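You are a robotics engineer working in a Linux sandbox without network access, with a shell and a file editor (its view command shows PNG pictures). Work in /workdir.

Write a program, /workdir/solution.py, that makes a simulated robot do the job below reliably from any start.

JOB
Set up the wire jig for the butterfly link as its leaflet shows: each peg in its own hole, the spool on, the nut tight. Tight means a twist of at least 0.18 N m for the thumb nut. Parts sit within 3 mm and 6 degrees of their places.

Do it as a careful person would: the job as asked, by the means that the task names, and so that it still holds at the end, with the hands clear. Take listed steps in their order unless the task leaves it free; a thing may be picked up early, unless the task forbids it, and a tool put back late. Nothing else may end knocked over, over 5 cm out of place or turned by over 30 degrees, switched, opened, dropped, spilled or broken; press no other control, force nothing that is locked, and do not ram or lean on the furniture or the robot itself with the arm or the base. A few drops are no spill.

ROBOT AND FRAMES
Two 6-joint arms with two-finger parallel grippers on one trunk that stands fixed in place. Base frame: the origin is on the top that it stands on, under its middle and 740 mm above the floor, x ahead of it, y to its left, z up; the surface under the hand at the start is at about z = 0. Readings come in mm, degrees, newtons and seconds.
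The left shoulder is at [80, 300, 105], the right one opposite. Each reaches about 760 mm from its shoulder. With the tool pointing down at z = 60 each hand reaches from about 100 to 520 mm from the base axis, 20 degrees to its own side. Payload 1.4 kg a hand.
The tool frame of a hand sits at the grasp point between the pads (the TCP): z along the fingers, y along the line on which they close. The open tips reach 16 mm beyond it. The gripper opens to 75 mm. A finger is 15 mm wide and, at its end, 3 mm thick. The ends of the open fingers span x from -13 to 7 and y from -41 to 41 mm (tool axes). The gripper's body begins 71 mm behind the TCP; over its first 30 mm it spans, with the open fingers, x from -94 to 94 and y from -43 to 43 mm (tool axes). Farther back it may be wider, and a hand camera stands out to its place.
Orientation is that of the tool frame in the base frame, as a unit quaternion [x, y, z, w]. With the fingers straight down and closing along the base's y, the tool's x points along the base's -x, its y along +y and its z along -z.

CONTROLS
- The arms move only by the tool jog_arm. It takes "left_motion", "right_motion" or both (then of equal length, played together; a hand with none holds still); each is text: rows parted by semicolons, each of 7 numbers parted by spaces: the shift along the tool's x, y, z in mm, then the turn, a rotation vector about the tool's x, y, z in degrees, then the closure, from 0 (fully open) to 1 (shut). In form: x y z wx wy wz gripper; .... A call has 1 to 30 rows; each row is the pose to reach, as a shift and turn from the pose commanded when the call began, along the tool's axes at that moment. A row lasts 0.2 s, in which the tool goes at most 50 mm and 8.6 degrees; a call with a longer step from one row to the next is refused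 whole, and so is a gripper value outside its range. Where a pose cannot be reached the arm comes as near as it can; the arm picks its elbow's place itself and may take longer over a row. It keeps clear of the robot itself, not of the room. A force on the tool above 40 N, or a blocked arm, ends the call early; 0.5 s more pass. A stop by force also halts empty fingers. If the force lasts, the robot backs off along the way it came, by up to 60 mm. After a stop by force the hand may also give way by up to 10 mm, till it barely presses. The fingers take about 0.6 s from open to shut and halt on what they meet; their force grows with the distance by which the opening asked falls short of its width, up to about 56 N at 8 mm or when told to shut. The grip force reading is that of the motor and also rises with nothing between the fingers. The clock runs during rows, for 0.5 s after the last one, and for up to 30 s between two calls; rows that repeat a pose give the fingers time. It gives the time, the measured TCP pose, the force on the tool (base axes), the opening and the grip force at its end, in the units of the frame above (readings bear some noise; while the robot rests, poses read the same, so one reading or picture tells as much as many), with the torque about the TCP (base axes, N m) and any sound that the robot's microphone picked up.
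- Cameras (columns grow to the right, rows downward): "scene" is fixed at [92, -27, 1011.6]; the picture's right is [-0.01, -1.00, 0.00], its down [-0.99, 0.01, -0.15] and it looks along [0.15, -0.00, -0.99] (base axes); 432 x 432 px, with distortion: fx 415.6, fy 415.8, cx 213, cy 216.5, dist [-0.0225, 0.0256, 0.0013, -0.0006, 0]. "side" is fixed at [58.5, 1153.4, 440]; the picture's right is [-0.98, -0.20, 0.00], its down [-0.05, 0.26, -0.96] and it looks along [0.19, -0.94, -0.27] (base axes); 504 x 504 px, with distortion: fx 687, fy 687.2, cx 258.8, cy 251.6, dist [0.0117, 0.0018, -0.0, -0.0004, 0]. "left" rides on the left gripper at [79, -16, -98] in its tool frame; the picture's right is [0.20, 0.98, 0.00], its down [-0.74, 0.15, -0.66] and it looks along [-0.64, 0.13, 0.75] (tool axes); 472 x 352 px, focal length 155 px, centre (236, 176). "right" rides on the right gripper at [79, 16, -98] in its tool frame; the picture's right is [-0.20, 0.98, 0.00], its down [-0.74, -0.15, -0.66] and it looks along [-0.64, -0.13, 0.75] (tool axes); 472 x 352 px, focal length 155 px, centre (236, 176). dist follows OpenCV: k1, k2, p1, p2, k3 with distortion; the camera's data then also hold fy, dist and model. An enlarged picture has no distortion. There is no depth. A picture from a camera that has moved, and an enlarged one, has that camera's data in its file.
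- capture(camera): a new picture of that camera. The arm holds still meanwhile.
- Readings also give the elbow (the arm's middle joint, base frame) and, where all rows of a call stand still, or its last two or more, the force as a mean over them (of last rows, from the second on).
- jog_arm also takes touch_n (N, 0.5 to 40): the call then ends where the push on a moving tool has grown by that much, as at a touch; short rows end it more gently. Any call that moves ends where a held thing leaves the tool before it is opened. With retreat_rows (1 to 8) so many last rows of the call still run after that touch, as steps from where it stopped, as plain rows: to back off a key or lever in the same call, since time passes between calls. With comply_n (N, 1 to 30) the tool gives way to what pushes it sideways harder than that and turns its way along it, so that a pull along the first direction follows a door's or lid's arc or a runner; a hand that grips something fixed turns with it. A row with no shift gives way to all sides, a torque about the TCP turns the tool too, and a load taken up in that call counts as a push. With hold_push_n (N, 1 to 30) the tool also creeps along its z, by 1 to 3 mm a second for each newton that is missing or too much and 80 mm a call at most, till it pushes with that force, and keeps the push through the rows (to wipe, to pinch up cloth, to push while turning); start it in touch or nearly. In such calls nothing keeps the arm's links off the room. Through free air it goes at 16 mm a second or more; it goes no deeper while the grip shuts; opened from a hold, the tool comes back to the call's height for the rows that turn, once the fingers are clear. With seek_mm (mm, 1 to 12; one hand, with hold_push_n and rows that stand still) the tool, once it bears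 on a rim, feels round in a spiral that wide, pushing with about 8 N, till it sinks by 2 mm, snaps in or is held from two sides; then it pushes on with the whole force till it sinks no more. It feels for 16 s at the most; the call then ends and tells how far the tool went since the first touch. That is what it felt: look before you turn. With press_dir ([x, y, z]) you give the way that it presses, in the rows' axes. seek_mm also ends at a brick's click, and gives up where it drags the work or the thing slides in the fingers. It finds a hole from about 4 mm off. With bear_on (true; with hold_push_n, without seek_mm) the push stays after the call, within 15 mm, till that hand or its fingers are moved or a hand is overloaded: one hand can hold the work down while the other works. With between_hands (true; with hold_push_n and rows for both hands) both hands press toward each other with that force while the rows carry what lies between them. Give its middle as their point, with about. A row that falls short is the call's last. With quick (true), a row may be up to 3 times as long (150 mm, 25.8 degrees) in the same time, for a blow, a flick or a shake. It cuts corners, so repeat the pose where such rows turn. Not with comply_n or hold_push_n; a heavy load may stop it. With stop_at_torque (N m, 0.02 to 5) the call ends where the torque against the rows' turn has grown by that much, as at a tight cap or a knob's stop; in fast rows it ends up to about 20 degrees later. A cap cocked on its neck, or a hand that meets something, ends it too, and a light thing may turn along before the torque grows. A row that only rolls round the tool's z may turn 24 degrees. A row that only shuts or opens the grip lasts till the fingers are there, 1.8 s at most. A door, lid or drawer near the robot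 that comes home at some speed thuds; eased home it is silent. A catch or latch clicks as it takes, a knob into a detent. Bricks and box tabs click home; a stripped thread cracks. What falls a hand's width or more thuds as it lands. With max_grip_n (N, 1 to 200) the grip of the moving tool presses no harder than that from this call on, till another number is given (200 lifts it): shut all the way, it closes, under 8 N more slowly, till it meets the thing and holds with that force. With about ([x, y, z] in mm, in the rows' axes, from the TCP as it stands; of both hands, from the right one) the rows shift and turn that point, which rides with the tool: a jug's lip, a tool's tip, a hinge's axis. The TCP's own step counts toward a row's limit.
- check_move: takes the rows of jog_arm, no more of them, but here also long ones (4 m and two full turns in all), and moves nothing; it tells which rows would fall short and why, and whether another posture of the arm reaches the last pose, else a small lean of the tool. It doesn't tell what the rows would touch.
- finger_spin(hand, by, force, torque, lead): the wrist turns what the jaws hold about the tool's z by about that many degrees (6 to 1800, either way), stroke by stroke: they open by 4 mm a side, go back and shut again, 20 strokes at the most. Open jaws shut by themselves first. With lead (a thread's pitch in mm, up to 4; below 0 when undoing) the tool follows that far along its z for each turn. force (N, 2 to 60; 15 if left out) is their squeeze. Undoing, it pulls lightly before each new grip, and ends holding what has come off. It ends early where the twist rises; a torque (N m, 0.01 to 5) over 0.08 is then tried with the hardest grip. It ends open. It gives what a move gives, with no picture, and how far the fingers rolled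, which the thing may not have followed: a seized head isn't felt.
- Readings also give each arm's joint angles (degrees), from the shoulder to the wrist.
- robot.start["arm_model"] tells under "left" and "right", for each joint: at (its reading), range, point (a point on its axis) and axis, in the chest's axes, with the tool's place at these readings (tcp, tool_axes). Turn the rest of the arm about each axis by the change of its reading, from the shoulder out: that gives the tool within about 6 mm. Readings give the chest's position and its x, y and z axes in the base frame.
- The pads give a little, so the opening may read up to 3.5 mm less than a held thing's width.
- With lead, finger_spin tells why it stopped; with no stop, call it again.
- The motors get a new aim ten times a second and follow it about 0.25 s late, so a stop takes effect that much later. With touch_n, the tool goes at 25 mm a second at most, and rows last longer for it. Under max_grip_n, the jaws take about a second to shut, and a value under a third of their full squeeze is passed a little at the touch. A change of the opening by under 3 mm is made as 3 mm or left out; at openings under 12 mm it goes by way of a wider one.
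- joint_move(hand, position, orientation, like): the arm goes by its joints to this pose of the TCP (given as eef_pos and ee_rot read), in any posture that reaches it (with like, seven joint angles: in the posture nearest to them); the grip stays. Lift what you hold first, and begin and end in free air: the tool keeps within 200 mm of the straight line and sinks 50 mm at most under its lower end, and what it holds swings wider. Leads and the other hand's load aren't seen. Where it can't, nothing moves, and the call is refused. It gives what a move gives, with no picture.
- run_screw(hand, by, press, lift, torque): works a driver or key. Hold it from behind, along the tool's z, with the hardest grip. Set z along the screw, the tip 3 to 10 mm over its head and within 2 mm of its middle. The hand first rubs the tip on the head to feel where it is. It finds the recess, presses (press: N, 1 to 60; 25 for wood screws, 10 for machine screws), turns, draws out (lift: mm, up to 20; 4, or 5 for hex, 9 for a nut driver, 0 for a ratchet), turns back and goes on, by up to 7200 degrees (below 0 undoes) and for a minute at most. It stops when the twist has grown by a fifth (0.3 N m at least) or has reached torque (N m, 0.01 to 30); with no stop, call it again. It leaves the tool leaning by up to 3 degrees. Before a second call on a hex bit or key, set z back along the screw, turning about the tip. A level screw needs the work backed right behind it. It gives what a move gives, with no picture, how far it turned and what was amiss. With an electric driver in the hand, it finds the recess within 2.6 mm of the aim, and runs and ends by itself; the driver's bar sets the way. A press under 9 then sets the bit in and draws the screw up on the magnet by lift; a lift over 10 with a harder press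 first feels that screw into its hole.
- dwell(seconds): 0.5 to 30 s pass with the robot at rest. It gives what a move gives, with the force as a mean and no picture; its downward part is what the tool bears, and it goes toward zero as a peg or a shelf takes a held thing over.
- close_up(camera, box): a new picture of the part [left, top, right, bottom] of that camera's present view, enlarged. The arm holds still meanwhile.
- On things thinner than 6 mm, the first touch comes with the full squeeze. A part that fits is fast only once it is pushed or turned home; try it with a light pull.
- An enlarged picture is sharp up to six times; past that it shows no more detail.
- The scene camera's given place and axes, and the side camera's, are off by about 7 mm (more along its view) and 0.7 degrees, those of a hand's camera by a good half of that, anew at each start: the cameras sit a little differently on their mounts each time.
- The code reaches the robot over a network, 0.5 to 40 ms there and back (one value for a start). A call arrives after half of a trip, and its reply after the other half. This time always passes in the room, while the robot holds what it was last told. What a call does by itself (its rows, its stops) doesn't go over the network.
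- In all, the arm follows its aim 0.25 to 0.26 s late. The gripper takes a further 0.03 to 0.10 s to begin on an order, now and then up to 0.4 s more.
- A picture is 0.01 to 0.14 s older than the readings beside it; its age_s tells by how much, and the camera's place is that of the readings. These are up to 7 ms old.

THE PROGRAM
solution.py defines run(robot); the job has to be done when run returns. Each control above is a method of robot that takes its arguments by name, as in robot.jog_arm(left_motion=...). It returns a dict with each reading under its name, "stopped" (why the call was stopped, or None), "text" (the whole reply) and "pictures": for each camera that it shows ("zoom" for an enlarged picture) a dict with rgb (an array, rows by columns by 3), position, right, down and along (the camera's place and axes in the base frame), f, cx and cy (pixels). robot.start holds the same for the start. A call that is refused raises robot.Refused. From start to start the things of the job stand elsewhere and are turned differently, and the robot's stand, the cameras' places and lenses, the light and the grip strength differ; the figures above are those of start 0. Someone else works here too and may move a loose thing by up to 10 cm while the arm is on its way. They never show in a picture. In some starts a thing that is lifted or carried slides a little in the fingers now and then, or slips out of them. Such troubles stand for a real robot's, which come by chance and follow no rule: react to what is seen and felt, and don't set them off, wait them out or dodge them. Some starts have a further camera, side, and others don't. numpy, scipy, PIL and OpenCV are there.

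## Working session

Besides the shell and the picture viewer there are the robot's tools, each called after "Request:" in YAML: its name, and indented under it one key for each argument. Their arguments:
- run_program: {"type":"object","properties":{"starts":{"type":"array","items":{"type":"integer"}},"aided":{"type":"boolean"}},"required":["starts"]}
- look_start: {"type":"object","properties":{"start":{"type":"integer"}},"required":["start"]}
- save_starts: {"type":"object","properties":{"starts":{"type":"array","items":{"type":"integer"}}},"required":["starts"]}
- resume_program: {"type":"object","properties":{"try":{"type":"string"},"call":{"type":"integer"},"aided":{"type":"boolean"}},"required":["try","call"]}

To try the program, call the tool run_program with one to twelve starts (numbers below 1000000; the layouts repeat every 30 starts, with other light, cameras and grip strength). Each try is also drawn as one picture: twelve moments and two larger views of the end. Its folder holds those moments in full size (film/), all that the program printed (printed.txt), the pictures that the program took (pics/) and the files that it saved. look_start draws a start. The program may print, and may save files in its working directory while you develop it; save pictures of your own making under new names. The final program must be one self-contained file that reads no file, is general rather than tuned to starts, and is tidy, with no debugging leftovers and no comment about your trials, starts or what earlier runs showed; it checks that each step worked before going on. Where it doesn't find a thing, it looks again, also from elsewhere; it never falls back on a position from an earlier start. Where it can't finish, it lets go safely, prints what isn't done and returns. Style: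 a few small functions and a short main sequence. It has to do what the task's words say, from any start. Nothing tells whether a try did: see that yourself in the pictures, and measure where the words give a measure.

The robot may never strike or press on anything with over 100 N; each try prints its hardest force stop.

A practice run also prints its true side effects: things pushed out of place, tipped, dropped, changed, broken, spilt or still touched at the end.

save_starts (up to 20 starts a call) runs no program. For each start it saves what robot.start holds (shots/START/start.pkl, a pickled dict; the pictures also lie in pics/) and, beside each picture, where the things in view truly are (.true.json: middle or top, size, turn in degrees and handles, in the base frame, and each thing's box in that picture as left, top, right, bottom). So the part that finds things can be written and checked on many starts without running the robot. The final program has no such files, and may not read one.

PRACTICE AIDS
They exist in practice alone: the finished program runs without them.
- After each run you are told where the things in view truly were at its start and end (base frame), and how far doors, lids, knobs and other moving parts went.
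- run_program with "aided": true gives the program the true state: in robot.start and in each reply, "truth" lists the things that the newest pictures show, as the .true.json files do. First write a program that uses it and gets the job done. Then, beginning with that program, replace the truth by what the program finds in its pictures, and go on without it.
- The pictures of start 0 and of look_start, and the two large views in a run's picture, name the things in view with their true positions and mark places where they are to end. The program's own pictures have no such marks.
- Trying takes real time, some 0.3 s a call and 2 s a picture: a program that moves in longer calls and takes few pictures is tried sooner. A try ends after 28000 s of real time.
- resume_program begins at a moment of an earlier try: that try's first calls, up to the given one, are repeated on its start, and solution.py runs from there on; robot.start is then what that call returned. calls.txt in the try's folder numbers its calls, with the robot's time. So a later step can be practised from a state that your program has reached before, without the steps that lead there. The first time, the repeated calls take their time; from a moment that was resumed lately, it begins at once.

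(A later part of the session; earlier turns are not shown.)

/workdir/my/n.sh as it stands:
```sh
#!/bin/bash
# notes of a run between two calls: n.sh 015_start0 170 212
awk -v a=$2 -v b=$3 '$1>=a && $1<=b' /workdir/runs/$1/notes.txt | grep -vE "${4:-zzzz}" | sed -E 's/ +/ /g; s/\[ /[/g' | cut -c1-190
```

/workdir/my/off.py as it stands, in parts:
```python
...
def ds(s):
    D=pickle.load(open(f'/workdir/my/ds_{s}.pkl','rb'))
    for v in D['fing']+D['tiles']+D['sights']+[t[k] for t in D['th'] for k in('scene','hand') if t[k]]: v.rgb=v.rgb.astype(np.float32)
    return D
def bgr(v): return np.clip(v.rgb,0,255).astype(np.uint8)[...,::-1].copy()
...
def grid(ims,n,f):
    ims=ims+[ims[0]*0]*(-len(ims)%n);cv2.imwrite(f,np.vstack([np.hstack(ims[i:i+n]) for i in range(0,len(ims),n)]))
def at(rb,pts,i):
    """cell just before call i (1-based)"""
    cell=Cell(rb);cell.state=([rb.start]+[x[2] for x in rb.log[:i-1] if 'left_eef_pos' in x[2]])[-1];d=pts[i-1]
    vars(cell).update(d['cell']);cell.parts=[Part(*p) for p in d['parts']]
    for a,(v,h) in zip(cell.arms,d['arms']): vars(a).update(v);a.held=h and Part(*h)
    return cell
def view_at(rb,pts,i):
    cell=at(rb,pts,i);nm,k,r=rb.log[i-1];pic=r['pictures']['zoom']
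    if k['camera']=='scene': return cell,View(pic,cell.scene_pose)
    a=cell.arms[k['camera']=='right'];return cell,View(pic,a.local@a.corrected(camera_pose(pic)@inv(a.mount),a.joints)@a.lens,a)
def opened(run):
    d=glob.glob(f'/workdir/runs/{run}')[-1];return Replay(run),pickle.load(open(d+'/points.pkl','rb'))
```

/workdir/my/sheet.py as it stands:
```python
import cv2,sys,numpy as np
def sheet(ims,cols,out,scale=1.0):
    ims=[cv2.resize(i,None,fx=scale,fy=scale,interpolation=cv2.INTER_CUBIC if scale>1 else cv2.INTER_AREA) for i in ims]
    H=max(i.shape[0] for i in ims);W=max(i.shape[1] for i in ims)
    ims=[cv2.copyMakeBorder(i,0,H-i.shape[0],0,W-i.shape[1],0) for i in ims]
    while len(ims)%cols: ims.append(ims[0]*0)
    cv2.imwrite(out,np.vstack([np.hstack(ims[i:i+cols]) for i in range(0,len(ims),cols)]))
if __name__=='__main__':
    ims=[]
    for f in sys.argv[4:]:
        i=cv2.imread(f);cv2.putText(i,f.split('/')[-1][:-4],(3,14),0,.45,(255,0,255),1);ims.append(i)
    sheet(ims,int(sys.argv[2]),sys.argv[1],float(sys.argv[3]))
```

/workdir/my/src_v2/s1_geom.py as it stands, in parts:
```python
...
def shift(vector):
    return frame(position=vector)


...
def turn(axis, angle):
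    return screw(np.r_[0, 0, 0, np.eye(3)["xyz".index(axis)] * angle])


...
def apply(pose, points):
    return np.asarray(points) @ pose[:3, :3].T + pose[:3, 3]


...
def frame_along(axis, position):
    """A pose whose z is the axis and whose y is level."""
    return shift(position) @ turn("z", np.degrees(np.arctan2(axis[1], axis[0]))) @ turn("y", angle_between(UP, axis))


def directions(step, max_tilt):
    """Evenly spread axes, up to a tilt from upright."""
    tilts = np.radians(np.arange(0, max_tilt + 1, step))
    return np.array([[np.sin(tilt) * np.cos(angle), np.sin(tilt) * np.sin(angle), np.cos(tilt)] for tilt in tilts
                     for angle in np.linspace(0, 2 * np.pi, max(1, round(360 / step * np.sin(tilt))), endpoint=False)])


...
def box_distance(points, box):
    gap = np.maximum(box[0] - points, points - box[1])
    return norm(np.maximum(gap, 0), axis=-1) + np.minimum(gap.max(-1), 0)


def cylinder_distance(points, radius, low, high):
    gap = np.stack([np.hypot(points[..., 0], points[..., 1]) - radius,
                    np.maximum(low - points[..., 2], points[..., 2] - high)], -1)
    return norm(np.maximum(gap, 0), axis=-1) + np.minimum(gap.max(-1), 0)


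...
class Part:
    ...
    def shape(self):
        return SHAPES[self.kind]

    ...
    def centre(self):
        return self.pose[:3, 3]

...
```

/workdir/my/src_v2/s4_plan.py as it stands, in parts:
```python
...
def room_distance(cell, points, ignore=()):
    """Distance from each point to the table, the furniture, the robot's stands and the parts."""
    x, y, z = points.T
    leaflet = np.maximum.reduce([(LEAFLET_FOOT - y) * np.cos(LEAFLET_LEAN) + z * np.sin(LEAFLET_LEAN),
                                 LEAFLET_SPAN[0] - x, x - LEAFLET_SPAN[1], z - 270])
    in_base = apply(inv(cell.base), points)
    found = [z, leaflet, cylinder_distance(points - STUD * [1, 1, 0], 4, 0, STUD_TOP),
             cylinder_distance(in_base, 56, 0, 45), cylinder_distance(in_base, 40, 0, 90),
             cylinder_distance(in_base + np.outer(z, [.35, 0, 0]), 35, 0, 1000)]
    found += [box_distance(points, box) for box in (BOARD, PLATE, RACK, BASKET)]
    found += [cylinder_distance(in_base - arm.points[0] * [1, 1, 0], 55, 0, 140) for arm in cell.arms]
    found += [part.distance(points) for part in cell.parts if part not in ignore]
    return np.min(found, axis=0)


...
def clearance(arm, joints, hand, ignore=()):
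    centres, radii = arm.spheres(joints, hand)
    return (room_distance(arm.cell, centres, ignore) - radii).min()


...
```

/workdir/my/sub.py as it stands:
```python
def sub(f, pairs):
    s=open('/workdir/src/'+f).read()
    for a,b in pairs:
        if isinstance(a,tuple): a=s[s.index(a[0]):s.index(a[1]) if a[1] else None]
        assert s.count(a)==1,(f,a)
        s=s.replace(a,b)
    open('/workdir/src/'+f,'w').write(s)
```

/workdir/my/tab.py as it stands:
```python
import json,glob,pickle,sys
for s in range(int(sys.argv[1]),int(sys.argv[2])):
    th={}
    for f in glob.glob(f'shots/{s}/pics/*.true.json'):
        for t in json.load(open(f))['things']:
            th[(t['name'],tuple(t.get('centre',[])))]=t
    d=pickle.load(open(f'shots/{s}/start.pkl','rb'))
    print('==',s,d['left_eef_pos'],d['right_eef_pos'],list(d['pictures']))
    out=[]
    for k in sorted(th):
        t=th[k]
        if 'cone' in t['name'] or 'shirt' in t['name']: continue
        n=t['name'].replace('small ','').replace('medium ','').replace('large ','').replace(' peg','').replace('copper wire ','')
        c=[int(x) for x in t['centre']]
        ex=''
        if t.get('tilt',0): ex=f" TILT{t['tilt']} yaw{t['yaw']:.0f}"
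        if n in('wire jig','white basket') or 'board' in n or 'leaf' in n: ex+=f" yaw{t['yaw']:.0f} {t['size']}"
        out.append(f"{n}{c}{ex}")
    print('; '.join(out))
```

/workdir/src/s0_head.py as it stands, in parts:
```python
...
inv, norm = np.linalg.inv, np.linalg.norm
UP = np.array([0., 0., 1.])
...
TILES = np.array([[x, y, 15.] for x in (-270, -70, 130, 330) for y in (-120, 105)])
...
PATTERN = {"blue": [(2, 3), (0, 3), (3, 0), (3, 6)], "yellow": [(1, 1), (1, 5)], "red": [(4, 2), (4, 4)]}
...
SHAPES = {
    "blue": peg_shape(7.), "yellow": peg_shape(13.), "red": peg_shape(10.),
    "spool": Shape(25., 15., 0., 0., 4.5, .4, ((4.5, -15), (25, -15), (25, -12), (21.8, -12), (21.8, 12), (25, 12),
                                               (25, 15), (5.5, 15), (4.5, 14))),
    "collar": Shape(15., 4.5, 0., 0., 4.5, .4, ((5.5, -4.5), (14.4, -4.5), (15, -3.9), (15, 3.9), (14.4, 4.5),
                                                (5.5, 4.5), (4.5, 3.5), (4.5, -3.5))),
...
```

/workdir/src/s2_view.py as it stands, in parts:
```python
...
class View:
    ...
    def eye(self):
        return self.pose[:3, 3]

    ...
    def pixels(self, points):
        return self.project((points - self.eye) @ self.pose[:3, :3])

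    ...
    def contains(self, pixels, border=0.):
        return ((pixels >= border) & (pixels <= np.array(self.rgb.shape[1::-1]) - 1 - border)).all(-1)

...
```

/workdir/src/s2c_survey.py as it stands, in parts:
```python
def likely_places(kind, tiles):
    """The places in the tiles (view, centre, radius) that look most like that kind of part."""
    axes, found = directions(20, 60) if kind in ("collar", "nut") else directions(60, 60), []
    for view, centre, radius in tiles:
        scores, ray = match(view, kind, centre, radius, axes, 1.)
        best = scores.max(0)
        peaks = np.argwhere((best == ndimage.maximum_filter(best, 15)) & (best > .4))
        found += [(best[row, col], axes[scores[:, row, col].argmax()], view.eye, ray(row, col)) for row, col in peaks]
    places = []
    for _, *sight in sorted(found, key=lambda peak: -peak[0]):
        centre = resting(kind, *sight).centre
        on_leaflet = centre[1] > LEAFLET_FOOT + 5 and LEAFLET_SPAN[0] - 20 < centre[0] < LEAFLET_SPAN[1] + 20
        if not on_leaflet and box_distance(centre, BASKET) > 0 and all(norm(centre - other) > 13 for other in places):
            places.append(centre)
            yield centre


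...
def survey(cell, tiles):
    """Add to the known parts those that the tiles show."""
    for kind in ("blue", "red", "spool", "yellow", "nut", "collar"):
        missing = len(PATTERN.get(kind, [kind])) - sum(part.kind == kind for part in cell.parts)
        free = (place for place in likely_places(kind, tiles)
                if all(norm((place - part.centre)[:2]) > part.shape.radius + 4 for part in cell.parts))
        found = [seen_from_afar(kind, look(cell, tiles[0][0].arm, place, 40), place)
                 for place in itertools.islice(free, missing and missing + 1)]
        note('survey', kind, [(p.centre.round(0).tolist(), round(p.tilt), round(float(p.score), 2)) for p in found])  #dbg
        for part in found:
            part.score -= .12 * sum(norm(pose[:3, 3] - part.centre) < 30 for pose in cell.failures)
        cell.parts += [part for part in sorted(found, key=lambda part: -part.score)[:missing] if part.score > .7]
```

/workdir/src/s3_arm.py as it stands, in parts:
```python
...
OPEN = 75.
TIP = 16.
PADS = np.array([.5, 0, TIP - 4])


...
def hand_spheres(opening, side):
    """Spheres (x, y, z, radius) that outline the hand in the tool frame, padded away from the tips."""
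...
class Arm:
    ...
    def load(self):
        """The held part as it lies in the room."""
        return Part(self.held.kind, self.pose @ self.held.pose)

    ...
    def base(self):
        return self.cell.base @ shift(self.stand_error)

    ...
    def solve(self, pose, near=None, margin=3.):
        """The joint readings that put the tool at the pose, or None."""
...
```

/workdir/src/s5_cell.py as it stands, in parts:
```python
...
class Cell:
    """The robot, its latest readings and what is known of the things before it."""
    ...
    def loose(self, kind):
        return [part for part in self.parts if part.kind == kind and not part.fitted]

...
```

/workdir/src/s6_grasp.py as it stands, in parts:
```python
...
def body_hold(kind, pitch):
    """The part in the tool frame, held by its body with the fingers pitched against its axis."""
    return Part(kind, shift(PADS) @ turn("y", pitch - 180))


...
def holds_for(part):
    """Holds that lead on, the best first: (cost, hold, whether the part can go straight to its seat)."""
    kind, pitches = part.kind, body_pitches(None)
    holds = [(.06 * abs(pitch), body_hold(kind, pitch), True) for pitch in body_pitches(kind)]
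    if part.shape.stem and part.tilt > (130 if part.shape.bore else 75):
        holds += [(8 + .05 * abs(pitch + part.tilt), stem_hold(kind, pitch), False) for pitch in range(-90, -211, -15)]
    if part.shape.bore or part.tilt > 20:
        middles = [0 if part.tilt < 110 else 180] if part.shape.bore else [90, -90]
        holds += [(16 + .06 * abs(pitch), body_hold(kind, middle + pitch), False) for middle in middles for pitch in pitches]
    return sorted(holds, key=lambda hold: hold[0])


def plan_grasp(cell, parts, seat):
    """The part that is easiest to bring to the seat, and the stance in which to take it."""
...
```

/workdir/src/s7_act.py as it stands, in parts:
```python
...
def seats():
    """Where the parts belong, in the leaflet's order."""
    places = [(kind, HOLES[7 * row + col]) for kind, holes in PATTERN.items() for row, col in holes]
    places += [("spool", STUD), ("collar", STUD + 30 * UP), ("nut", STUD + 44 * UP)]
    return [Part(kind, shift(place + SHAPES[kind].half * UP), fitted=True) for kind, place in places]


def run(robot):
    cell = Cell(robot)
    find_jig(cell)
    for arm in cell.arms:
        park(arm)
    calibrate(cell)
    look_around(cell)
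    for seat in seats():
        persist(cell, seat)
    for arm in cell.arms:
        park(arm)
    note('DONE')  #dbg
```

View /workdir/runs/015_start5/film.png

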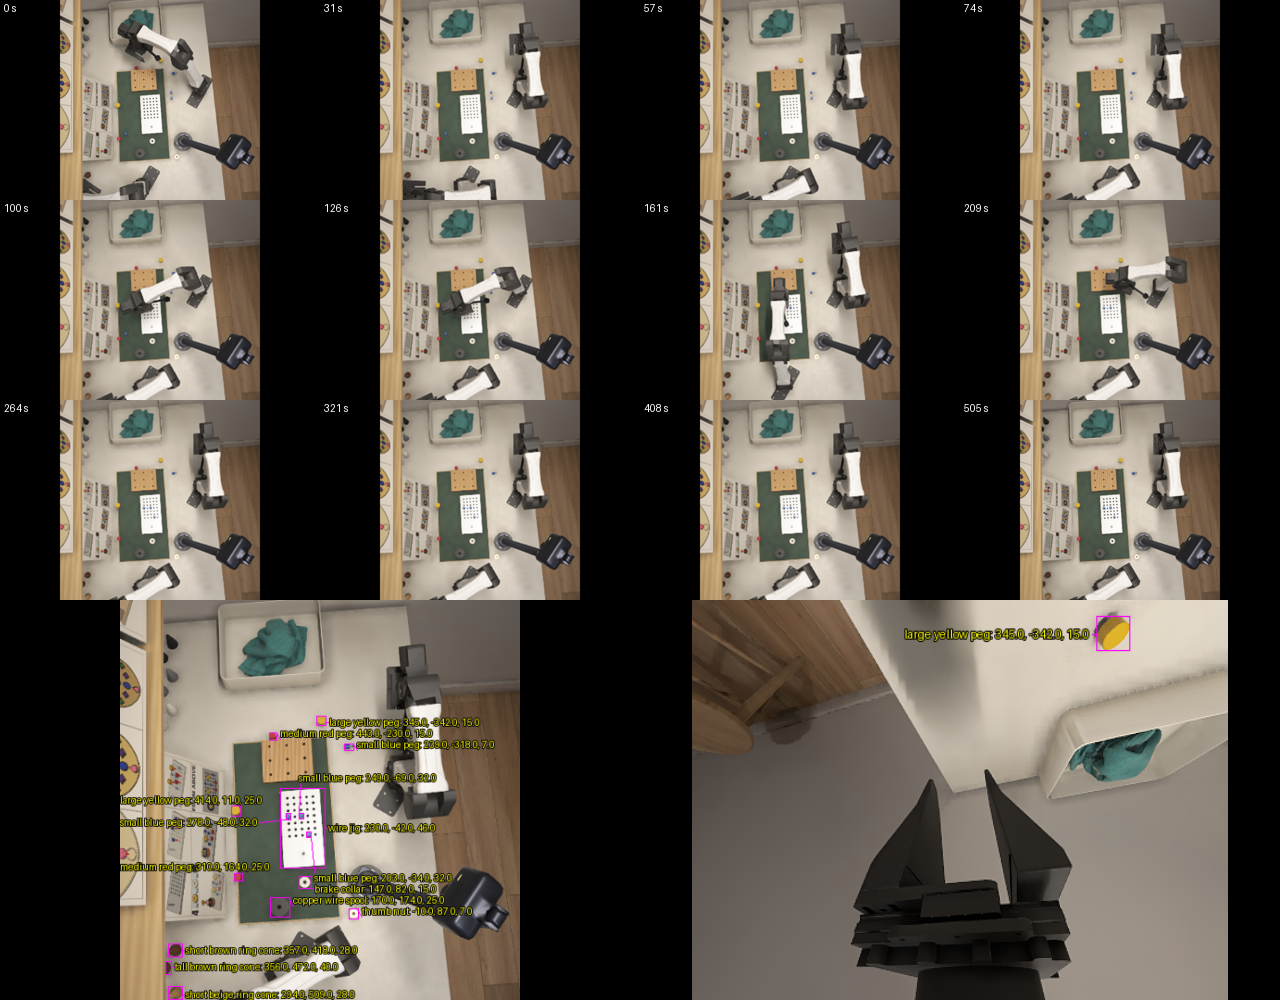

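```bash
cd /workdir && my/n.sh 015_start5 0 70 | grep survey; cat > my/t13.py <<'E'
exec(open('/workdir/my/off.py').read())
rb,pts=opened('015_start5');ims=[]
for i in range(30,50):
    if rb.log[i-1][0]=='close_up' and rb.log[i-1][1]['camera']=='scene':
        cell,v=view_at(rb,pts,i);P=apply(cell.base,[239,-318,7]);b=rb.log[i-1][1]['box']
        if b[2]-b[0]>100 and v.contains(v.pixels(P)):
            im=bgr(v);cv2.circle(im,tuple(v.pixels(P).astype(int).tolist()),30,(255,0,255));ims.append(cv2.resize(im,(600,600)));print(i,b,P,v.rgb.shape)
grid(ims,2,'my/a.jpg')
E
python3 my/t13.py
```

```text
53 survey blue [([-100.0, 143.0, 30.0], 0, 1.32), ([82.0, -122.0, 20.0], 0, 1.12), ([117.0, -122.0, 20.0], 15, 1.13)]
56 survey red [([-124.0, 183.0, 30.0], 0, 1.3), ([271.0, 68.0, 34.0], 0, 1.04), ([317.0, -75.0, 16.0], 45, 0.48)]
58 survey spool [([-211.0, 73.0, 25.0], 0, 1.42), ([-156.0, -165.0, 15.0], 0, 0.83)]
61 survey yellow [([60.0, 182.0, 30.0], 0, 1.35), ([313.0, -75.0, 20.0], 0, 1.26), ([-244.0, -124.0, 9.0], 180, 0.59)]
63 survey nut [([-151.0, 2.0, 20.0], 0, 0.51), ([-243.0, -124.0, 10.0], 0, 0.8)]
65 survey collar [([-149.0, 2.0, 14.0], 0, 1.74), ([229.0, -148.0, 15.0], 60, 0.68)]
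47 [172, 130, 305, 262] [ 228.38 -150.46    7.  ] (432, 432, 3)
49 [169, 58, 297, 187] [ 228.38 -150.46    7.  ] (432, 432, 3)
```

View /workdir/my/a.jpg

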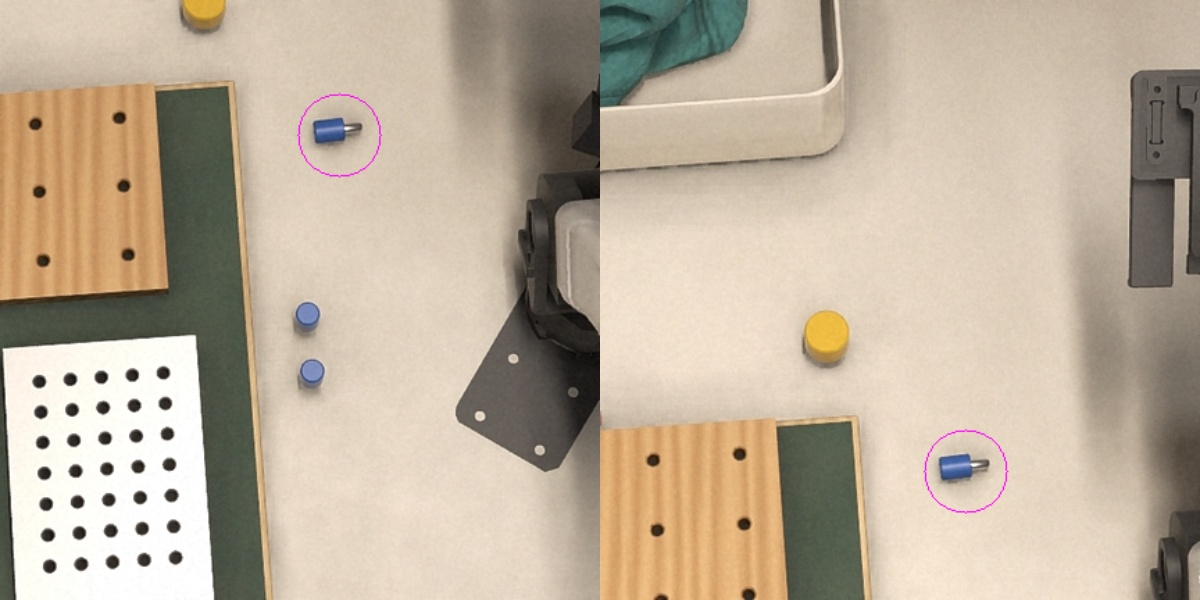

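```bash
cd /workdir && python3 - <<'E'
exec(open('my/sub.py').read())
sub('s2c_survey.py',[('def likely_places(kind, tiles):','def likely_places(cell, kind, tiles):'),('likely_places(kind, tiles)','likely_places(cell, kind, tiles)'),
('''directions(20, 60) if kind in ("collar", "nut") else directions(60, 60), []''','''directions(22.5 if kind in ("collar", "nut") else 30, 90), []'''),
('(best > .4)','(best > .3)'),
('''        if not on_leaflet and box''','''        in_reach = min(norm(centre - arm.foot) for arm in cell.arms) < 620
        if in_reach and not on_leaflet and box'''),
('for _, *sight in','for merit, *sight in'),('            yield centre','            MERITS.append(merit)  #dbg\n            yield centre'),('def likely_places','MERITS = []  #dbg\ndef likely_places')])
E
cat > my/t14.py <<'E'
exec(open('/workdir/my/off.py').read())
for d in sorted(glob.glob('runs/015*')):
    rb,pts=opened(d[5:]);i0=[i for i,n in rb.notes if n.startswith('jig moved')][0];t0=time.time()
    tiles=[(view_at(rb,pts,i0+1+k)[1],c,150) for k,c in enumerate(TILES)];cell=at(rb,pts,i0+1)
    known=at(rb,pts,[i for i,n in rb.notes if n.startswith('plan')][0]+1).parts;out=[]
    for kind in SHAPES:
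        n=len(PATTERN.get(kind,[0]));MERITS.clear();P=list(itertools.islice(likely_places(cell,kind,tiles),n+2))
        out.append(kind[:3]+' '+' '.join(f"{m*100:.0f}{''.join(p.kind[0] for p in known if norm((p.centre-c)[:2])<9)}" for m,c in zip(MERITS,P)))
    print(d[9:],f'{time.time()-t0:.0f}s',' | '.join(out))
E
python3 my/t14.py
```

```text
start0 28s blu 116b 104b 103b 93b 42r 39r | yel 127y 116y 100n 66r | red 121r 119r 58y 54y | spo 141s 93 93 | col 156c 100 100y | nut 159y 150n 145y
start1 26s blu 118b 110b 99b 98b 46r 41 | yel 127y 114y 78n 61c | red 107r 87r 59y 58y | spo 143s 67 66 | col 153c 118n 109 | nut 152n 143y 134y
start2 26s blu 112b 109b 104b 90b 54r 51r | yel 124y 116y 102n 62c | red 110r 109r 61y 58y | spo 143s 82 72 | col 158c 107n 102 | nut 153n 140y 133y
start3 28s blu 110b 100b 98b 97b 49r 48r | yel 118y 110y 63r 60n | red 120r 114r 62y 57y | spo 143s 85 85 | col 119c 106 100 | nut 129y 127y 120n
start5 27s blu 119b 98b 95b 85 47r 38r | yel 125y 117y 56c 54n | red 117r 97r 52y 50y | spo 134s 92 89 | col 160c 113 112n | nut 139y 136y 111c
start6 23s blu 112b 103b 94b 88b 48r 39r | yel 121y 119y 91n 65r | red 119r 110r 58y 52n | spo 142s 62 61 | col 150c 111n 101 | nut 161n 137y 134y
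start7 24s blu 108b 104b 99b 97b 50r 43r | yel 118y 115y 87n 68r | red 119r 107r 57y 55n | spo 141s 75 70 | col 127c 119n 107 | nut 144n 134y 130y
start9 27s blu 111b 98b 97b 92b 56r 39r | yel 122y 117y 60 55r | red 117r 100r 64y 46b | spo 136s 75 70 | col 123c 102 96 | nut 137 121y 84c
```

```bash
cd /workdir && python3 - <<'E'
exec(open('my/sub.py').read())
sub('s2c_survey.py',[('(best > .3)','(best > .5)'),('missing and missing + 1','missing and missing + 3'),('for merit, *sight in','for _, *sight in'),('            MERITS.append(merit)  #dbg\n',''),('MERITS = []  #dbg\n','')])
E
python3 my/tab.py 0 20 | grep -v "^==" | sed -E 's/; (green|white|wire)[^;]*//g; s/brake |thumb //g' | awk '{print NR-1": "$0}' | sed -E 's/, /,/g'; python3 -c "
import pickle;d=pickle.load(open('my/parts_4.pkl','rb'));print(type(d),len(d))" 2>&1 | tail -1; grep -l parts_ my/*.py; cat shots/4/pics/*scene*.true.json | python3 -c "
import json,sys
for t in json.load(sys.stdin)['things']:
    if 'collar' in t['name']: print(t)"
```

```text
0: collar[293,279,15]; spool[446,221,25]; yellow[238,-253,15] TILT180 yaw32; yellow[445,-10,25]; red[392,26,25]; red[429,-171,25]; blue[166,-132,15]; blue[178,88,15]; blue[197,52,15]; blue[436,-78,25]; nut[226,271,17]
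1: collar[294,231,15]; spool[369,190,25]; yellow[226,-303,15]; yellow[419,9,25]; red[448,-246,20] TILT90 yaw99; red[476,-127,25]; blue[162,-128,15]; blue[197,-189,15]; blue[235,-233,25]; blue[431,82,25]; nut[200,141,17]
2: collar[311,207,15]; spool[473,158,25]; yellow[178,-225,15]; yellow[423,-70,25]; red[428,-277,15]; red[489,24,25]; blue[185,-146,15]; blue[222,-202,25]; blue[257,-255,15]; blue[476,-58,25]; nut[231,196,7]
3: collar[170,28,13] TILT41 yaw-82; spool[444,2,25]; yellow[287,-372,15]; yellow[493,-167,25]; red[416,-72,25]; red[426,-290,29]; blue[209,-172,15]; blue[220,-202,15]; blue[354,-378,15]; blue[462,-62,25]; nut[141,129,11] TILT59 yaw-59
4: collar[140,244,13] TILT44 yaw153; spool[228,221,25]; yellow[260,148,25]; yellow[293,-282,15]; red[404,-44,25]; red[509,-86,25]; blue[126,-71,15]; blue[248,-244,15]; blue[256,-166,25]; blue[366,-14,25]; nut[65,112,17]
5: collar[147,82,15]; spool[170,174,25]; yellow[345,-342,15]; yellow[414,11,25]; red[310,164,25]; red[443,-230,15]; blue[176,-178,15]; blue[195,-206,15]; blue[239,-318,7] TILT90 yaw-52; blue[291,122,25]; nut[-10,87,7] TILT180 yaw14
6: collar[230,322,15]; spool[437,50,25]; yellow[267,-243,15]; yellow[465,-6,25]; red[369,89,25]; red[479,-142,25]; blue[172,-174,7] TILT90 yaw101; blue[208,-120,25]; blue[243,-72,25]; blue[449,167,25]; nut[195,229,17]
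7: collar[265,311,5]; spool[401,194,25]; yellow[264,-201,29]; yellow[465,18,25]; red[359,-27,25]; red[402,-226,15]; blue[144,-83,15]; blue[195,33,25]; blue[318,-285,15]; blue[468,-143,25]; nut[218,235,17]
8: collar[272,176,15]; spool[437,217,25]; yellow[250,-269,15]; yellow[402,-102,25]; red[453,-235,25]; red[476,101,25]; blue[205,-178,25]; blue[306,-280,15]; blue[344,-268,15]; blue[410,-157,25]; nut[204,211,17]
9: collar[190,270,11] TILT32 yaw92; spool[420,306,25]; yellow[190,-121,15]; yellow[376,228,25]; red[404,130,25]; red[429,-88,20] TILT90 yaw-92; blue[151,8,15]; blue[174,115,15]; blue[182,-33,15]; blue[425,69,25]; nut[230,401,11] TILT47 yaw39
10: collar[272,81,15]; spool[424,-70,25]; yellow[253,-397,15]; yellow[391,28,25]; red[376,-342,10] TILT90 yaw-1; red[389,-134,25]; blue[164,-169,15]; blue[170,-66,15]; blue[181,-223,15]; blue[428,-206,25]; nut[176,167,17]
11: collar[294,242,15]; spool[384,201,25]; yellow[150,-227,15]; yellow[402,-78,25]; red[389,-245,25]; red[436,84,25]; blue[164,-133,15]; blue[243,-138,29]; blue[280,-291,15]; blue[433,-125,25]; nut[219,214,17]
12: collar[170,60,9] TILT21 yaw158; spool[298,210,25]; yellow[274,-274,25]; yellow[417,-79,25]; red[469,57,25]; red[504,-193,25]; blue[200,-55,15]; blue[204,-150,15]; blue[349,-276,15]; blue[401,28,25]; nut[140,197,9] TILT24 yaw-136
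13: collar[335,323,9] TILT21 yaw177; spool[348,218,25]; yellow[282,-257,15]; yellow[472,181,25]; red[381,-14,25] TILT180 yaw76; red[394,-227,10] TILT90 yaw-8; blue[234,-63,25]; blue[275,-76,18] TILT66 yaw-32; blue[320,-246,15]; blue[401,87,25]; nut[195,211,17]
14: collar[311,282,15]; spool[441,278,25]; yellow[199,-173,15]; yellow[444,-15,25]; red[430,-187,15]; red[444,-89,25]; blue[151,15,15]; blue[179,64,15]; blue[194,-121,25]; blue[429,-132,25]; nut[196,354,11] TILT56 yaw87
15: collar[461,349,15]; spool[540,281,25]; yellow[202,-141,15]; yellow[458,168,25]; red[425,-130,25]; red[457,248,25]; blue[179,-59,15]; blue[231,-83,25]; blue[240,-45,25]; blue[469,-55,25]; nut[320,328,17]
16: collar[138,84,15]; spool[332,128,25]; yellow[308,-335,15]; yellow[441,3,25]; red[452,-112,25]; red[459,-226,25]; blue[156,-90,15]; blue[231,-254,17] TILT91 yaw-75; blue[331,-311,7] TILT90 yaw-166; blue[452,-169,25]; nut[129,231,12] TILT53 yaw9
17: collar[374,280,15]; spool[438,-90,25]; yellow[247,-283,15]; yellow[378,-5,25]; red[329,-139,29]; red[459,-229,15]; blue[193,-64,25]; blue[211,-136,25]; blue[280,-112,18] TILT66 yaw-114; blue[423,49,25]; nut[177,183,17]
18: collar[214,237,15]; spool[367,217,25]; yellow[239,-287,15]; yellow[400,72,25]; red[422,-69,25]; red[462,-203,25]; blue[169,24,25]; blue[186,-151,15]; blue[242,-214,25]; blue[446,12,25]; nut[137,207,17]
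19: collar[299,141,15]; spool[446,1,25]; yellow[150,-219,15]; yellow[479,-84,25]; red[337,-259,29]; red[425,-124,25]; blue[155,-169,15]; blue[198,-16,15]; blue[222,53,15]; blue[407,-245,25]; nut[340,267,7]
AttributeError: Can't get attribute 'Part' on <module '__main__' (<class '_frozen_importlib.BuiltinImporter'>)>
{'name': 'brake collar', 'centre': [140.0, 244.0, 13.0], 'size': [30.0, 29.0, 9.0], 'yaw': 153.0, 'tilt': 44, 'foot_top_z': [-3.0, 29.0], 'box': [84, 284, 94, 294]}
```

```bash
cd /workdir && cat >> my/off.py <<'E'
def nominal(s):
    """a cell for a saved start, placed by the truth"""
    import types
    rb=types.SimpleNamespace(start=pickle.load(open(f'/workdir/shots/{s}/start.pkl','rb')));cell=Cell(rb)
    th=[t for f in glob.glob(f'/workdir/shots/{s}/pics/*.true.json') for t in json.load(open(f))['things']]
    j=[t for t in th if t['name']=='wire jig'][0]
    cell.base=inv(shift([*j['centre'][:2],0])@turn('z',j['yaw']));return cell
E
cat > my/t15.py <<'E'
exec(open('/workdir/my/off.py').read())
for s,kind in [(4,'collar'),(16,'nut'),(5,'nut'),(9,'collar'),(9,'nut'),(3,'nut'),(14,'nut'),(12,'nut')]:
    if s==5:
        rb,pts=opened('015_start5');cell=at(rb,pts,197);p=cell.loose('nut')[0];p.pose=shift([*p.centre[:2],4.5])@turn('x',180)
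    else:
        cell=nominal(s);cell.parts=pickle.load(open(f'my/parts_{s}.pkl','rb'));p=cell.loose(kind)[0]
    S=seats();k=[x.kind for x in S].index(kind);cell.parts=S[:k]+[q for q in cell.parts if q.kind in [x.kind for x in S[k:]]]
    print(s,kind,p.centre,p.axis,[a.foot for a in cell.arms],cell.base[:3,3])
    t=time.time()
    try: plan_grasp(cell,[p],S[k])
    except Trouble as e: print(e)
    print(time.time()-t)
E
python3 my/t15.py
```

```text
Traceback (most recent call last):
  File "/workdir/my/t15.py", line 6, in <module>
    cell=nominal(s);cell.parts=pickle.load(open(f'my/parts_{s}.pkl','rb'));p=cell.loose(kind)[0]
  File "<string>", line 63, in nominal
IndexError: list index out of range
```

```bash
cd /workdir && python3 - <<'E'
exec(open('/workdir/my/off.py').read())
D=pickle.load(open('my/ds_4.pkl','rb'));print({k:type(v) for k,v in D.items()})
print(type(pickle.load(open('my/parts_4.pkl','rb'))))
E
```

```text
{'cell': <class '__main__.Cell'>, 'fing': <class 'list'>, 'tiles': <class 'list'>, 'sights': <class 'list'>, 'th': <class 'list'>, 'start': <class 'dict'>, 'lifted': <class 'int'>}
<class 'list'>
```

```bash
cd /workdir && python3 - <<'E'
s=open('my/off.py').read();s=s[:s.index('def nominal')]+'''def nominal(s):
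    cell=pickle.load(open(f'/workdir/my/ds_{s}.pkl','rb'))['cell'];cell.failures=[]
    for a in cell.arms: a.local=np.eye(4);a.held=None
    return cell
''';open('my/off.py','w').write(s)
E
python3 my/t15.py
```

```text
4 collar [-255.6   102.01   13.5 ] [-0.7   0.13  0.71] [array([-345.4,   86.5,   70.3]), array([ 108.91, -310.49,   64.18])] [-159.53 -159.48    0.  ]
no way to take the collar
4.488005638122559
16 nut [-262.15  -62.74   12.5 ] [-0.7  -0.13  0.71] [array([-337.79,  -89.27,   62.44]), array([ 244.04, -253.05,   63.86])] [ -67.76 -243.13    0.  ]
no way to take the nut
0.5583465099334717
5 nut [-243.33 -124.28    4.5 ] [ 0. -0. -1.] [array([-383.82,   43.88,   67.51]), array([ 121.85, -281.96,   62.93])] [-169.11 -166.02    0.  ]
plan nut [-243.33 -124.28    4.5 ] 180 right cost 9.687527646406805 0.8803826727362807 hold [ 1.   0.  21.6] [ 0. -0.  1.] open 27.0 [104.32  37.53  67.31  72.82  89.22 -36.99]
0.9942662715911865
9 collar [-130.49  -96.39   11.5 ] [ 0.   -0.53  0.85] [array([-161.47, -214.26,   61.9 ]), array([ 441.25, -221.16,   67.01])] [ 139.17 -290.05    0.  ]
plan collar [-130.49  -96.39   11.5 ] 32 left cost 14.924055719110804 7.725903967794113 hold [ 0.78  0.   15.99] [ 0.34 -0.   -0.94] open 38.0 [-33.04 -42.88 147.09  65.14  67.15  10.9 ]
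4.327702283859253
9 nut [-251.19  -57.23   22.  ] [-0.72  0.01  0.69] [array([-161.47, -214.26,   61.9 ]), array([ 441.25, -221.16,   67.01])] [ 139.17 -290.05    0.  ]
plan nut [-251.19  -57.23   22.  ] 46 left cost 17.465308845932796 0.8653088459327953 hold [ 0.5  0.  12. ] [-0.17 -0.   -0.98] open 39.0 [-56.78  16.46 114.01  78.09  69.02  27.78]
1.4839575290679932
3 nut [-230.11  -99.98   13.5 ] [ 0.09 -0.85  0.52] [array([-412.83, -149.44,   64.98]), array([ 168.43, -272.86,   64.03])] [-135.19 -270.22    0.  ]
plan nut [-230.11  -99.98   13.5 ] 59 right cost 18.092480334254983 0.892480334254982 hold [ 0.5  0.  12. ] [ 0.34  0.   -0.94] open 39.0 [ 89.46  26.58  88.58  48.64 125.38  66.32]
0.8213794231414795
14 nut [-251.5   -98.66   13.5 ] [-0.19 -0.8   0.56] [array([-184.15, -226.75,   61.32]), array([ 413.44, -197.08,   67.51])] [ 114.67 -273.96    0.  ]
plan nut [-251.5   -98.66   13.5 ] 56 left cost 18.3305167657824 1.7305167657823968 hold [ 0.5  0.  12. ] [ 0.17 -0.   -0.98] open 39.0 [-66.61 -44.66 149.86  66.01  41.02 -79.55]
0.5625510215759277
12 nut [-223.16 -101.69   11.5 ] [ 0.03 -0.38  0.92] [array([-334.46, -150.96,   67.86]), array([ 243.54, -304.02,   68.82])] [ -63.75 -289.33    0.  ]
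plan nut [-223.16 -101.69   11.5 ] 22 left cost 1.3370012607290593 1.1696143750547459 hold [ 0.5 -0.  12. ] [-0. -0. -1.] open 39.0 [ 66.62 -36.9  141.21  69.79 110.3   79.43]
0.3021223545074463
```

```bash
cd /workdir && ls shots/4/pics shots/16/pics; cat > my/t16.py <<'E'
exec(open('/workdir/my/off.py').read())
ims=[]
for s,kind in [(4,'collar'),(16,'nut')]:
    D=ds(s);cell=D['cell'];foot=cell.arms[0].foot
    for v in D['tiles']:
        if v.contains(v.pixels(foot*[1,1,0]),20):
            im=bgr(v);im=(255*(im/255.)**.6).astype(np.uint8);im=cv2.resize(im,None,fx=1.5,fy=1.5)
            for z,c in ((0,(255,0,255)),(140,(0,255,0))):
                for u in v.pixels(foot*[1,1,0]+z*UP+55*directions(10,90)[-36:]): cv2.circle(im,tuple((u*1.5).astype(int).tolist()),1,c,-1)
            ims.append(im);break
    for t in D['th']:
        if t['kind']==kind:
            v=t['hand'] or t['scene'];ims.append(cv2.resize(bgr(v),(648,648)))
grid(ims,2,'my/a.jpg')
E
python3 my/t16.py
```

```text
shots/16/pics:
000_left.json
000_left.png
000_left.true.json
000_right.json
000_right.png
000_right.true.json
000_scene.json
000_scene.png
000_scene.true.json
000_side.json
000_side.png
000_side.true.json

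shots/4/pics:
000_left.json
000_left.png
000_left.true.json
000_right.json
000_right.png
000_right.true.json
000_scene.json
000_scene.png
000_scene.true.json
000_side.json
000_side.png
000_side.true.json
```

View /workdir/my/a.jpg

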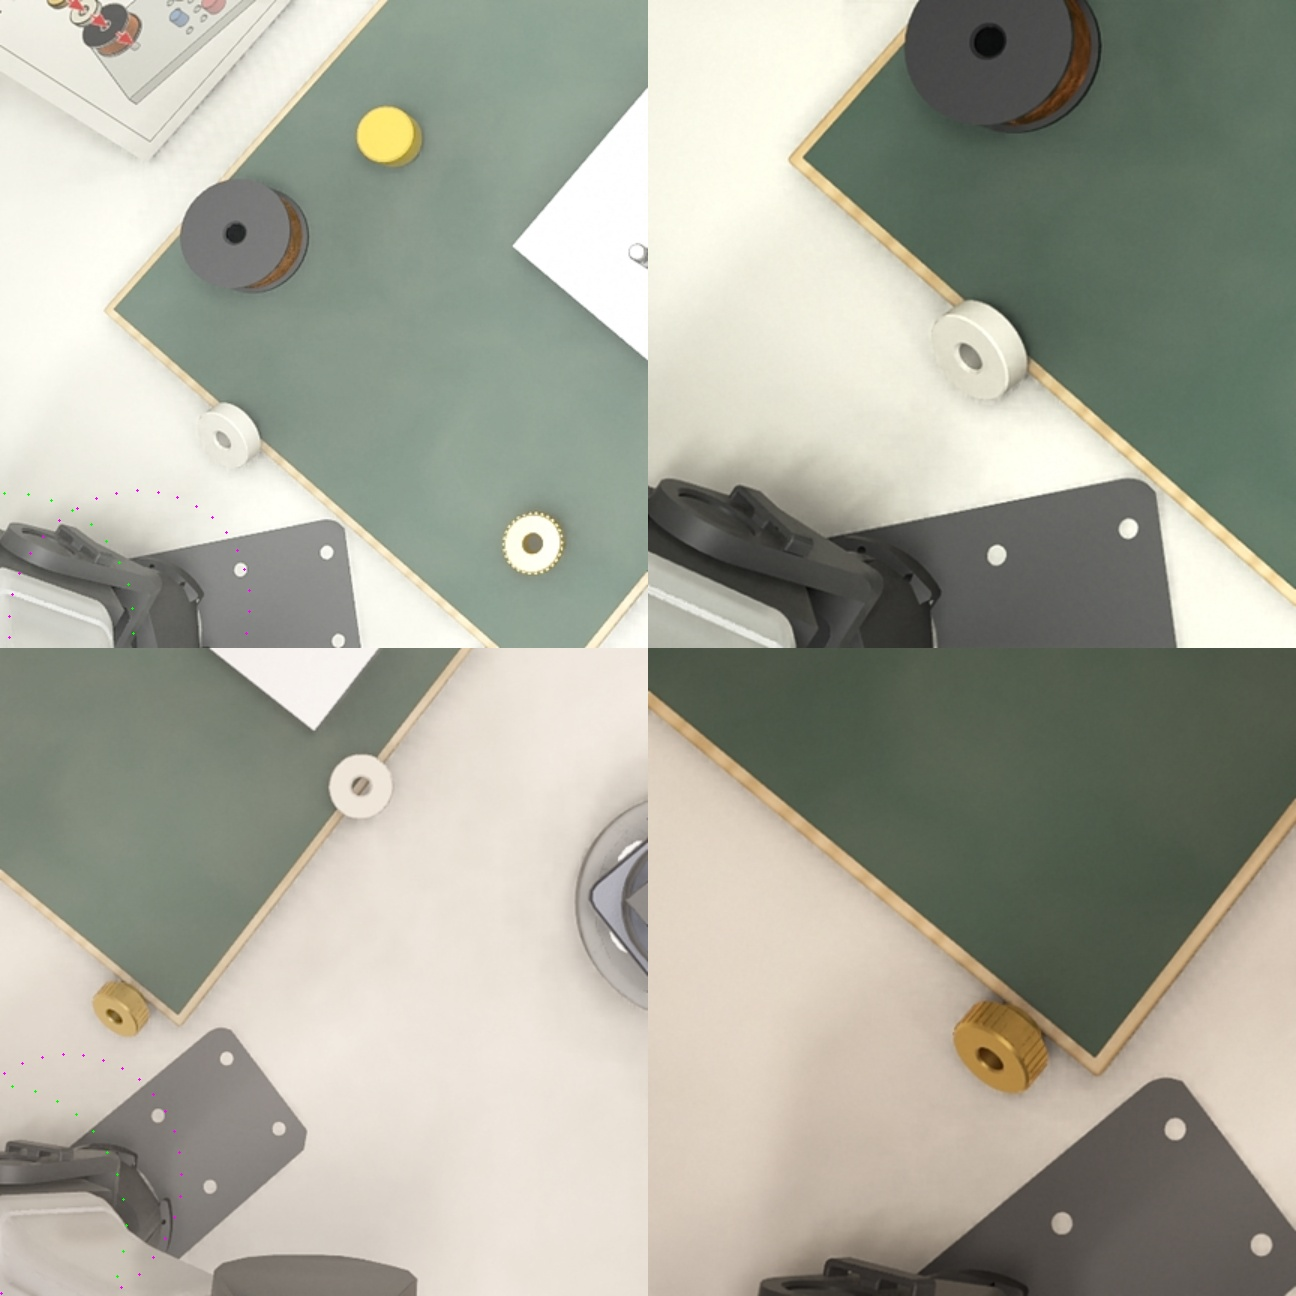

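```bash
cd /workdir && python3 - <<'E'
exec(open('my/sub.py').read())
sub('s4_plan.py',[('''    found += [cylinder_distance(in_base - arm.points[0] * [1, 1, 0], 55, 0, 140) for arm in cell.arms]
''','''    for arm in cell.arms:
        at_stand = in_base - (arm.points[0] + arm.stand_error) * [1, 1, 0]
        found += [cylinder_distance(at_stand, 55, 0, 140), box_distance(at_stand, STAND_PLATE)]
''')])
sub('s3_arm.py',[('TIP = 16.\n','TIP = 16.\nSTAND_PLATE = np.array([[-38., -102, 0], [38, 102, 20]])\n')])
sub('s6_grasp.py',[('''        middles = [0 if part.tilt < 110 else 180] if part.shape.bore else [90, -90]
        holds += [(16 + .06 * abs(pitch), body_hold(kind, middle + pitch), False) for middle in middles for pitch in pitches]
''','''        middles = {0 if part.tilt < 110 else 180: 16, 90: 22, -90: 22} if part.shape.bore else {90: 16, -90: 16}
        holds += [(cost + .06 * abs(pitch), body_hold(kind, middle + pitch), False) for middle, cost in middles.items() for pitch in pitches]
''')])
E
python3 my/t15.py | cut -c1-230 | grep -v array; python3 - <<'E'
import cv2
ims=[cv2.imread(f'/workdir/shots/{s}/pics/000_side.png') for s in (4,16)]
import numpy as np
cv2.imwrite('/workdir/my/a.jpg',np.hstack([cv2.resize(i,None,fx=1.5,fy=1.5) for i in ims]))
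E
```

```text
plan collar [-255.6   102.01   13.5 ] 45 left cost 28.77986562971659 5.579865629716589 hold [-1.19  0.   15.63] [ 0.94  0.   -0.34] open 43.0 [ 50.89  -3.01 130.17  75.32  92.65 -10.02]
4.5856428146362305
no way to take the nut
0.6936874389648438
plan nut [-243.33 -124.28    4.5 ] 180 right cost 9.687527646406807 0.8803826727362809 hold [ 1.   0.  21.6] [ 0. -0.  1.] open 27.0 [104.32  37.53  67.31  72.82  89.22 -36.99]
0.93912672996521
plan collar [-130.49  -96.39   11.5 ] 32 left cost 29.52059504920843 5.120595049208432 hold [-0.78 -0.   15.79] [ 0.77 -0.   -0.64] open 43.0 [ -6.58  -5.3  129.21  71.09  78.08   4.73]
5.103006362915039
plan nut [-251.19  -57.23   22.  ] 46 left cost 17.465308845932796 0.8653088459327953 hold [ 0.5  0.  12. ] [-0.17 -0.   -0.98] open 39.0 [-56.78  16.46 114.01  78.09  69.02  27.78]
1.5302493572235107
plan nut [-230.11  -99.98   13.5 ] 59 right cost 18.092480334408215 0.892480334408217 hold [ 0.5  0.  12. ] [ 0.34  0.   -0.94] open 39.0 [ 89.46  26.58  88.58  48.64 125.38  66.32]
0.8562872409820557
plan nut [-251.5   -98.66   13.5 ] 56 left cost 18.167232234109253 0.9672322341092552 hold [ 0.5  0.  12. ] [ 0.34  0.   -0.94] open 39.0 [-50.79 -45.32 147.26  61.32  53.9  -62.48]
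0.5633761882781982
plan nut [-223.16 -101.69   11.5 ] 22 left cost 1.8435950388330227 1.6762081531587092 hold [ 1.24  0.   13.86] [-0. -0. -1.] open 39.0 [ 68.39 -32.56 139.2   68.08 110.31  66.31]
0.2925868034362793
```

View /workdir/my/a.jpg

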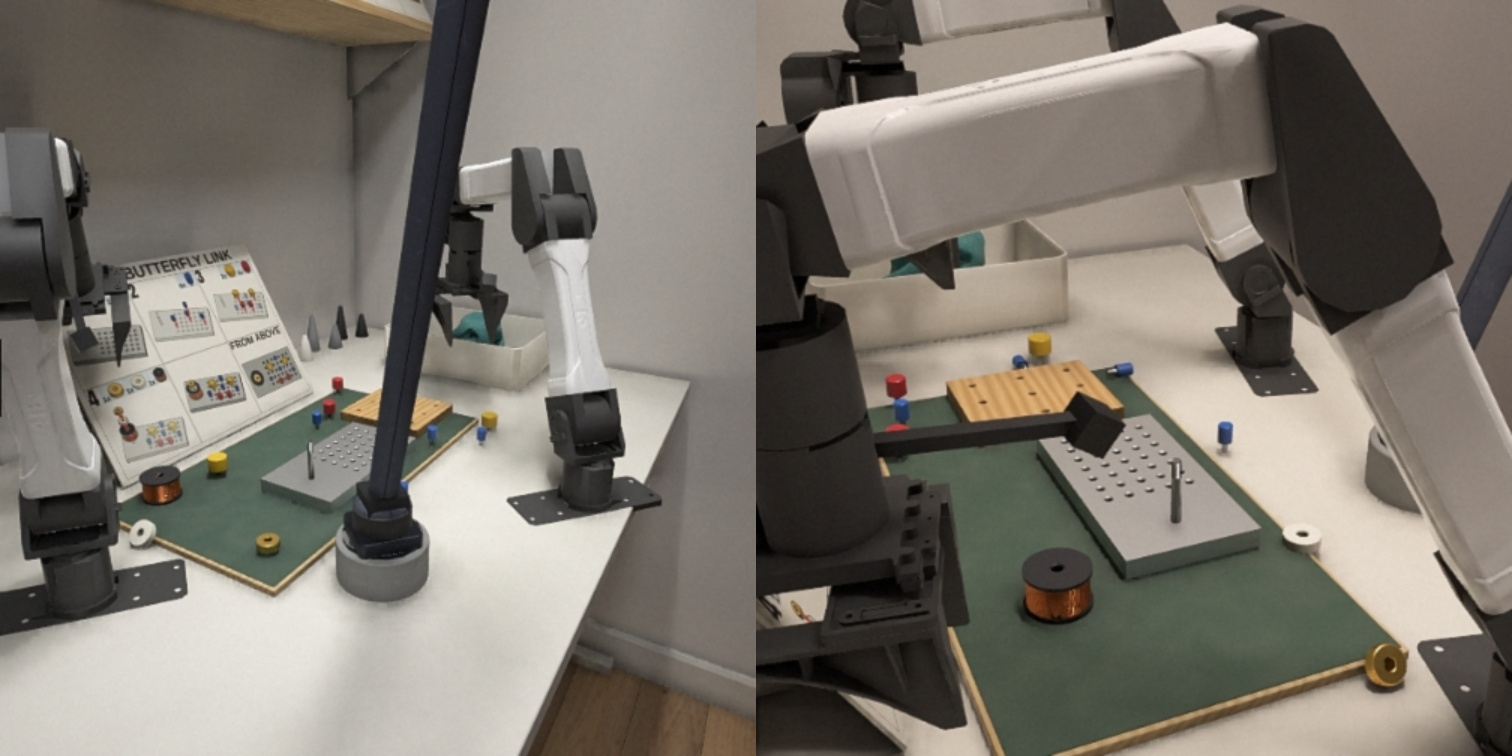

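```bash
cd /workdir && python3 - <<'E'
exec(open('my/sub.py').read())
sub('s4_plan.py',[('cylinder_distance(at_stand, 55, 0, 140), box_distance(at_stand, STAND_PLATE)','box_distance(at_stand, STAND_PLATE), cylinder_distance(at_stand, 40, 0, 60), cylinder_distance(at_stand, 55, 60, 140)')])
sub('s3_arm.py',[('[38, 102, 20]','[38, 102, 4]')])
E
cat > my/t17.py <<'E'
exec(open('/workdir/my/off.py').read())
s,kind=16,'nut'
cell=nominal(s);cell.parts=pickle.load(open(f'my/parts_{s}.pkl','rb'));p=cell.loose(kind)[0];cell.parts=[p]
p.pose=frame_along(np.array([-.79,-.1,.6]),p.centre)
for arm in cell.arms:
    hand=hand_spheres(36,arm.side)
    for pitch in range(-130,131,10):
        for angle in range(0,360,15):
            pose=p.pose@turn('z',angle)@inv(body_hold(kind,pitch).pose)
            if pose[2,2]>-.45 or abs(pose[2,1])>.45: continue
            pose=shift(2*UP)@pose
            gaps=room_distance(cell,apply(pose,hand[:,:3]),[p])-hand[:,3]
            j=arm.solve(pose)
            if j is not None and gaps.min()>-4:
                r=arm.solve(shift(40*UP)@pose,j);r2=arm.solve(pose@shift([0,0,-40]),j)
                print(arm.name,pitch,angle,pose[:3,2],f'{gaps.min():.1f}',hand[gaps.argmin()],j.round(),r is not None and round(clearance(arm,r,hand,[p])),r2 is not None and round(clearance(arm,r2,hand,[p])))
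E
python3 my/t17.py | sed -E 's/ +/ /g' | head -50
```

```text
left -80 180 [-0.45 -0.06 -0.89] 0.4 [ 93. -16. -108. 23.] [ 64. 2. 137. 63. 92. -3.] 17 34
left -80 195 [-0.4 -0.31 -0.86] -0.3 [-15.97 24.5 2. 0.84] [ 50. 4. 135. 64. 84. -12.] 19 29
```

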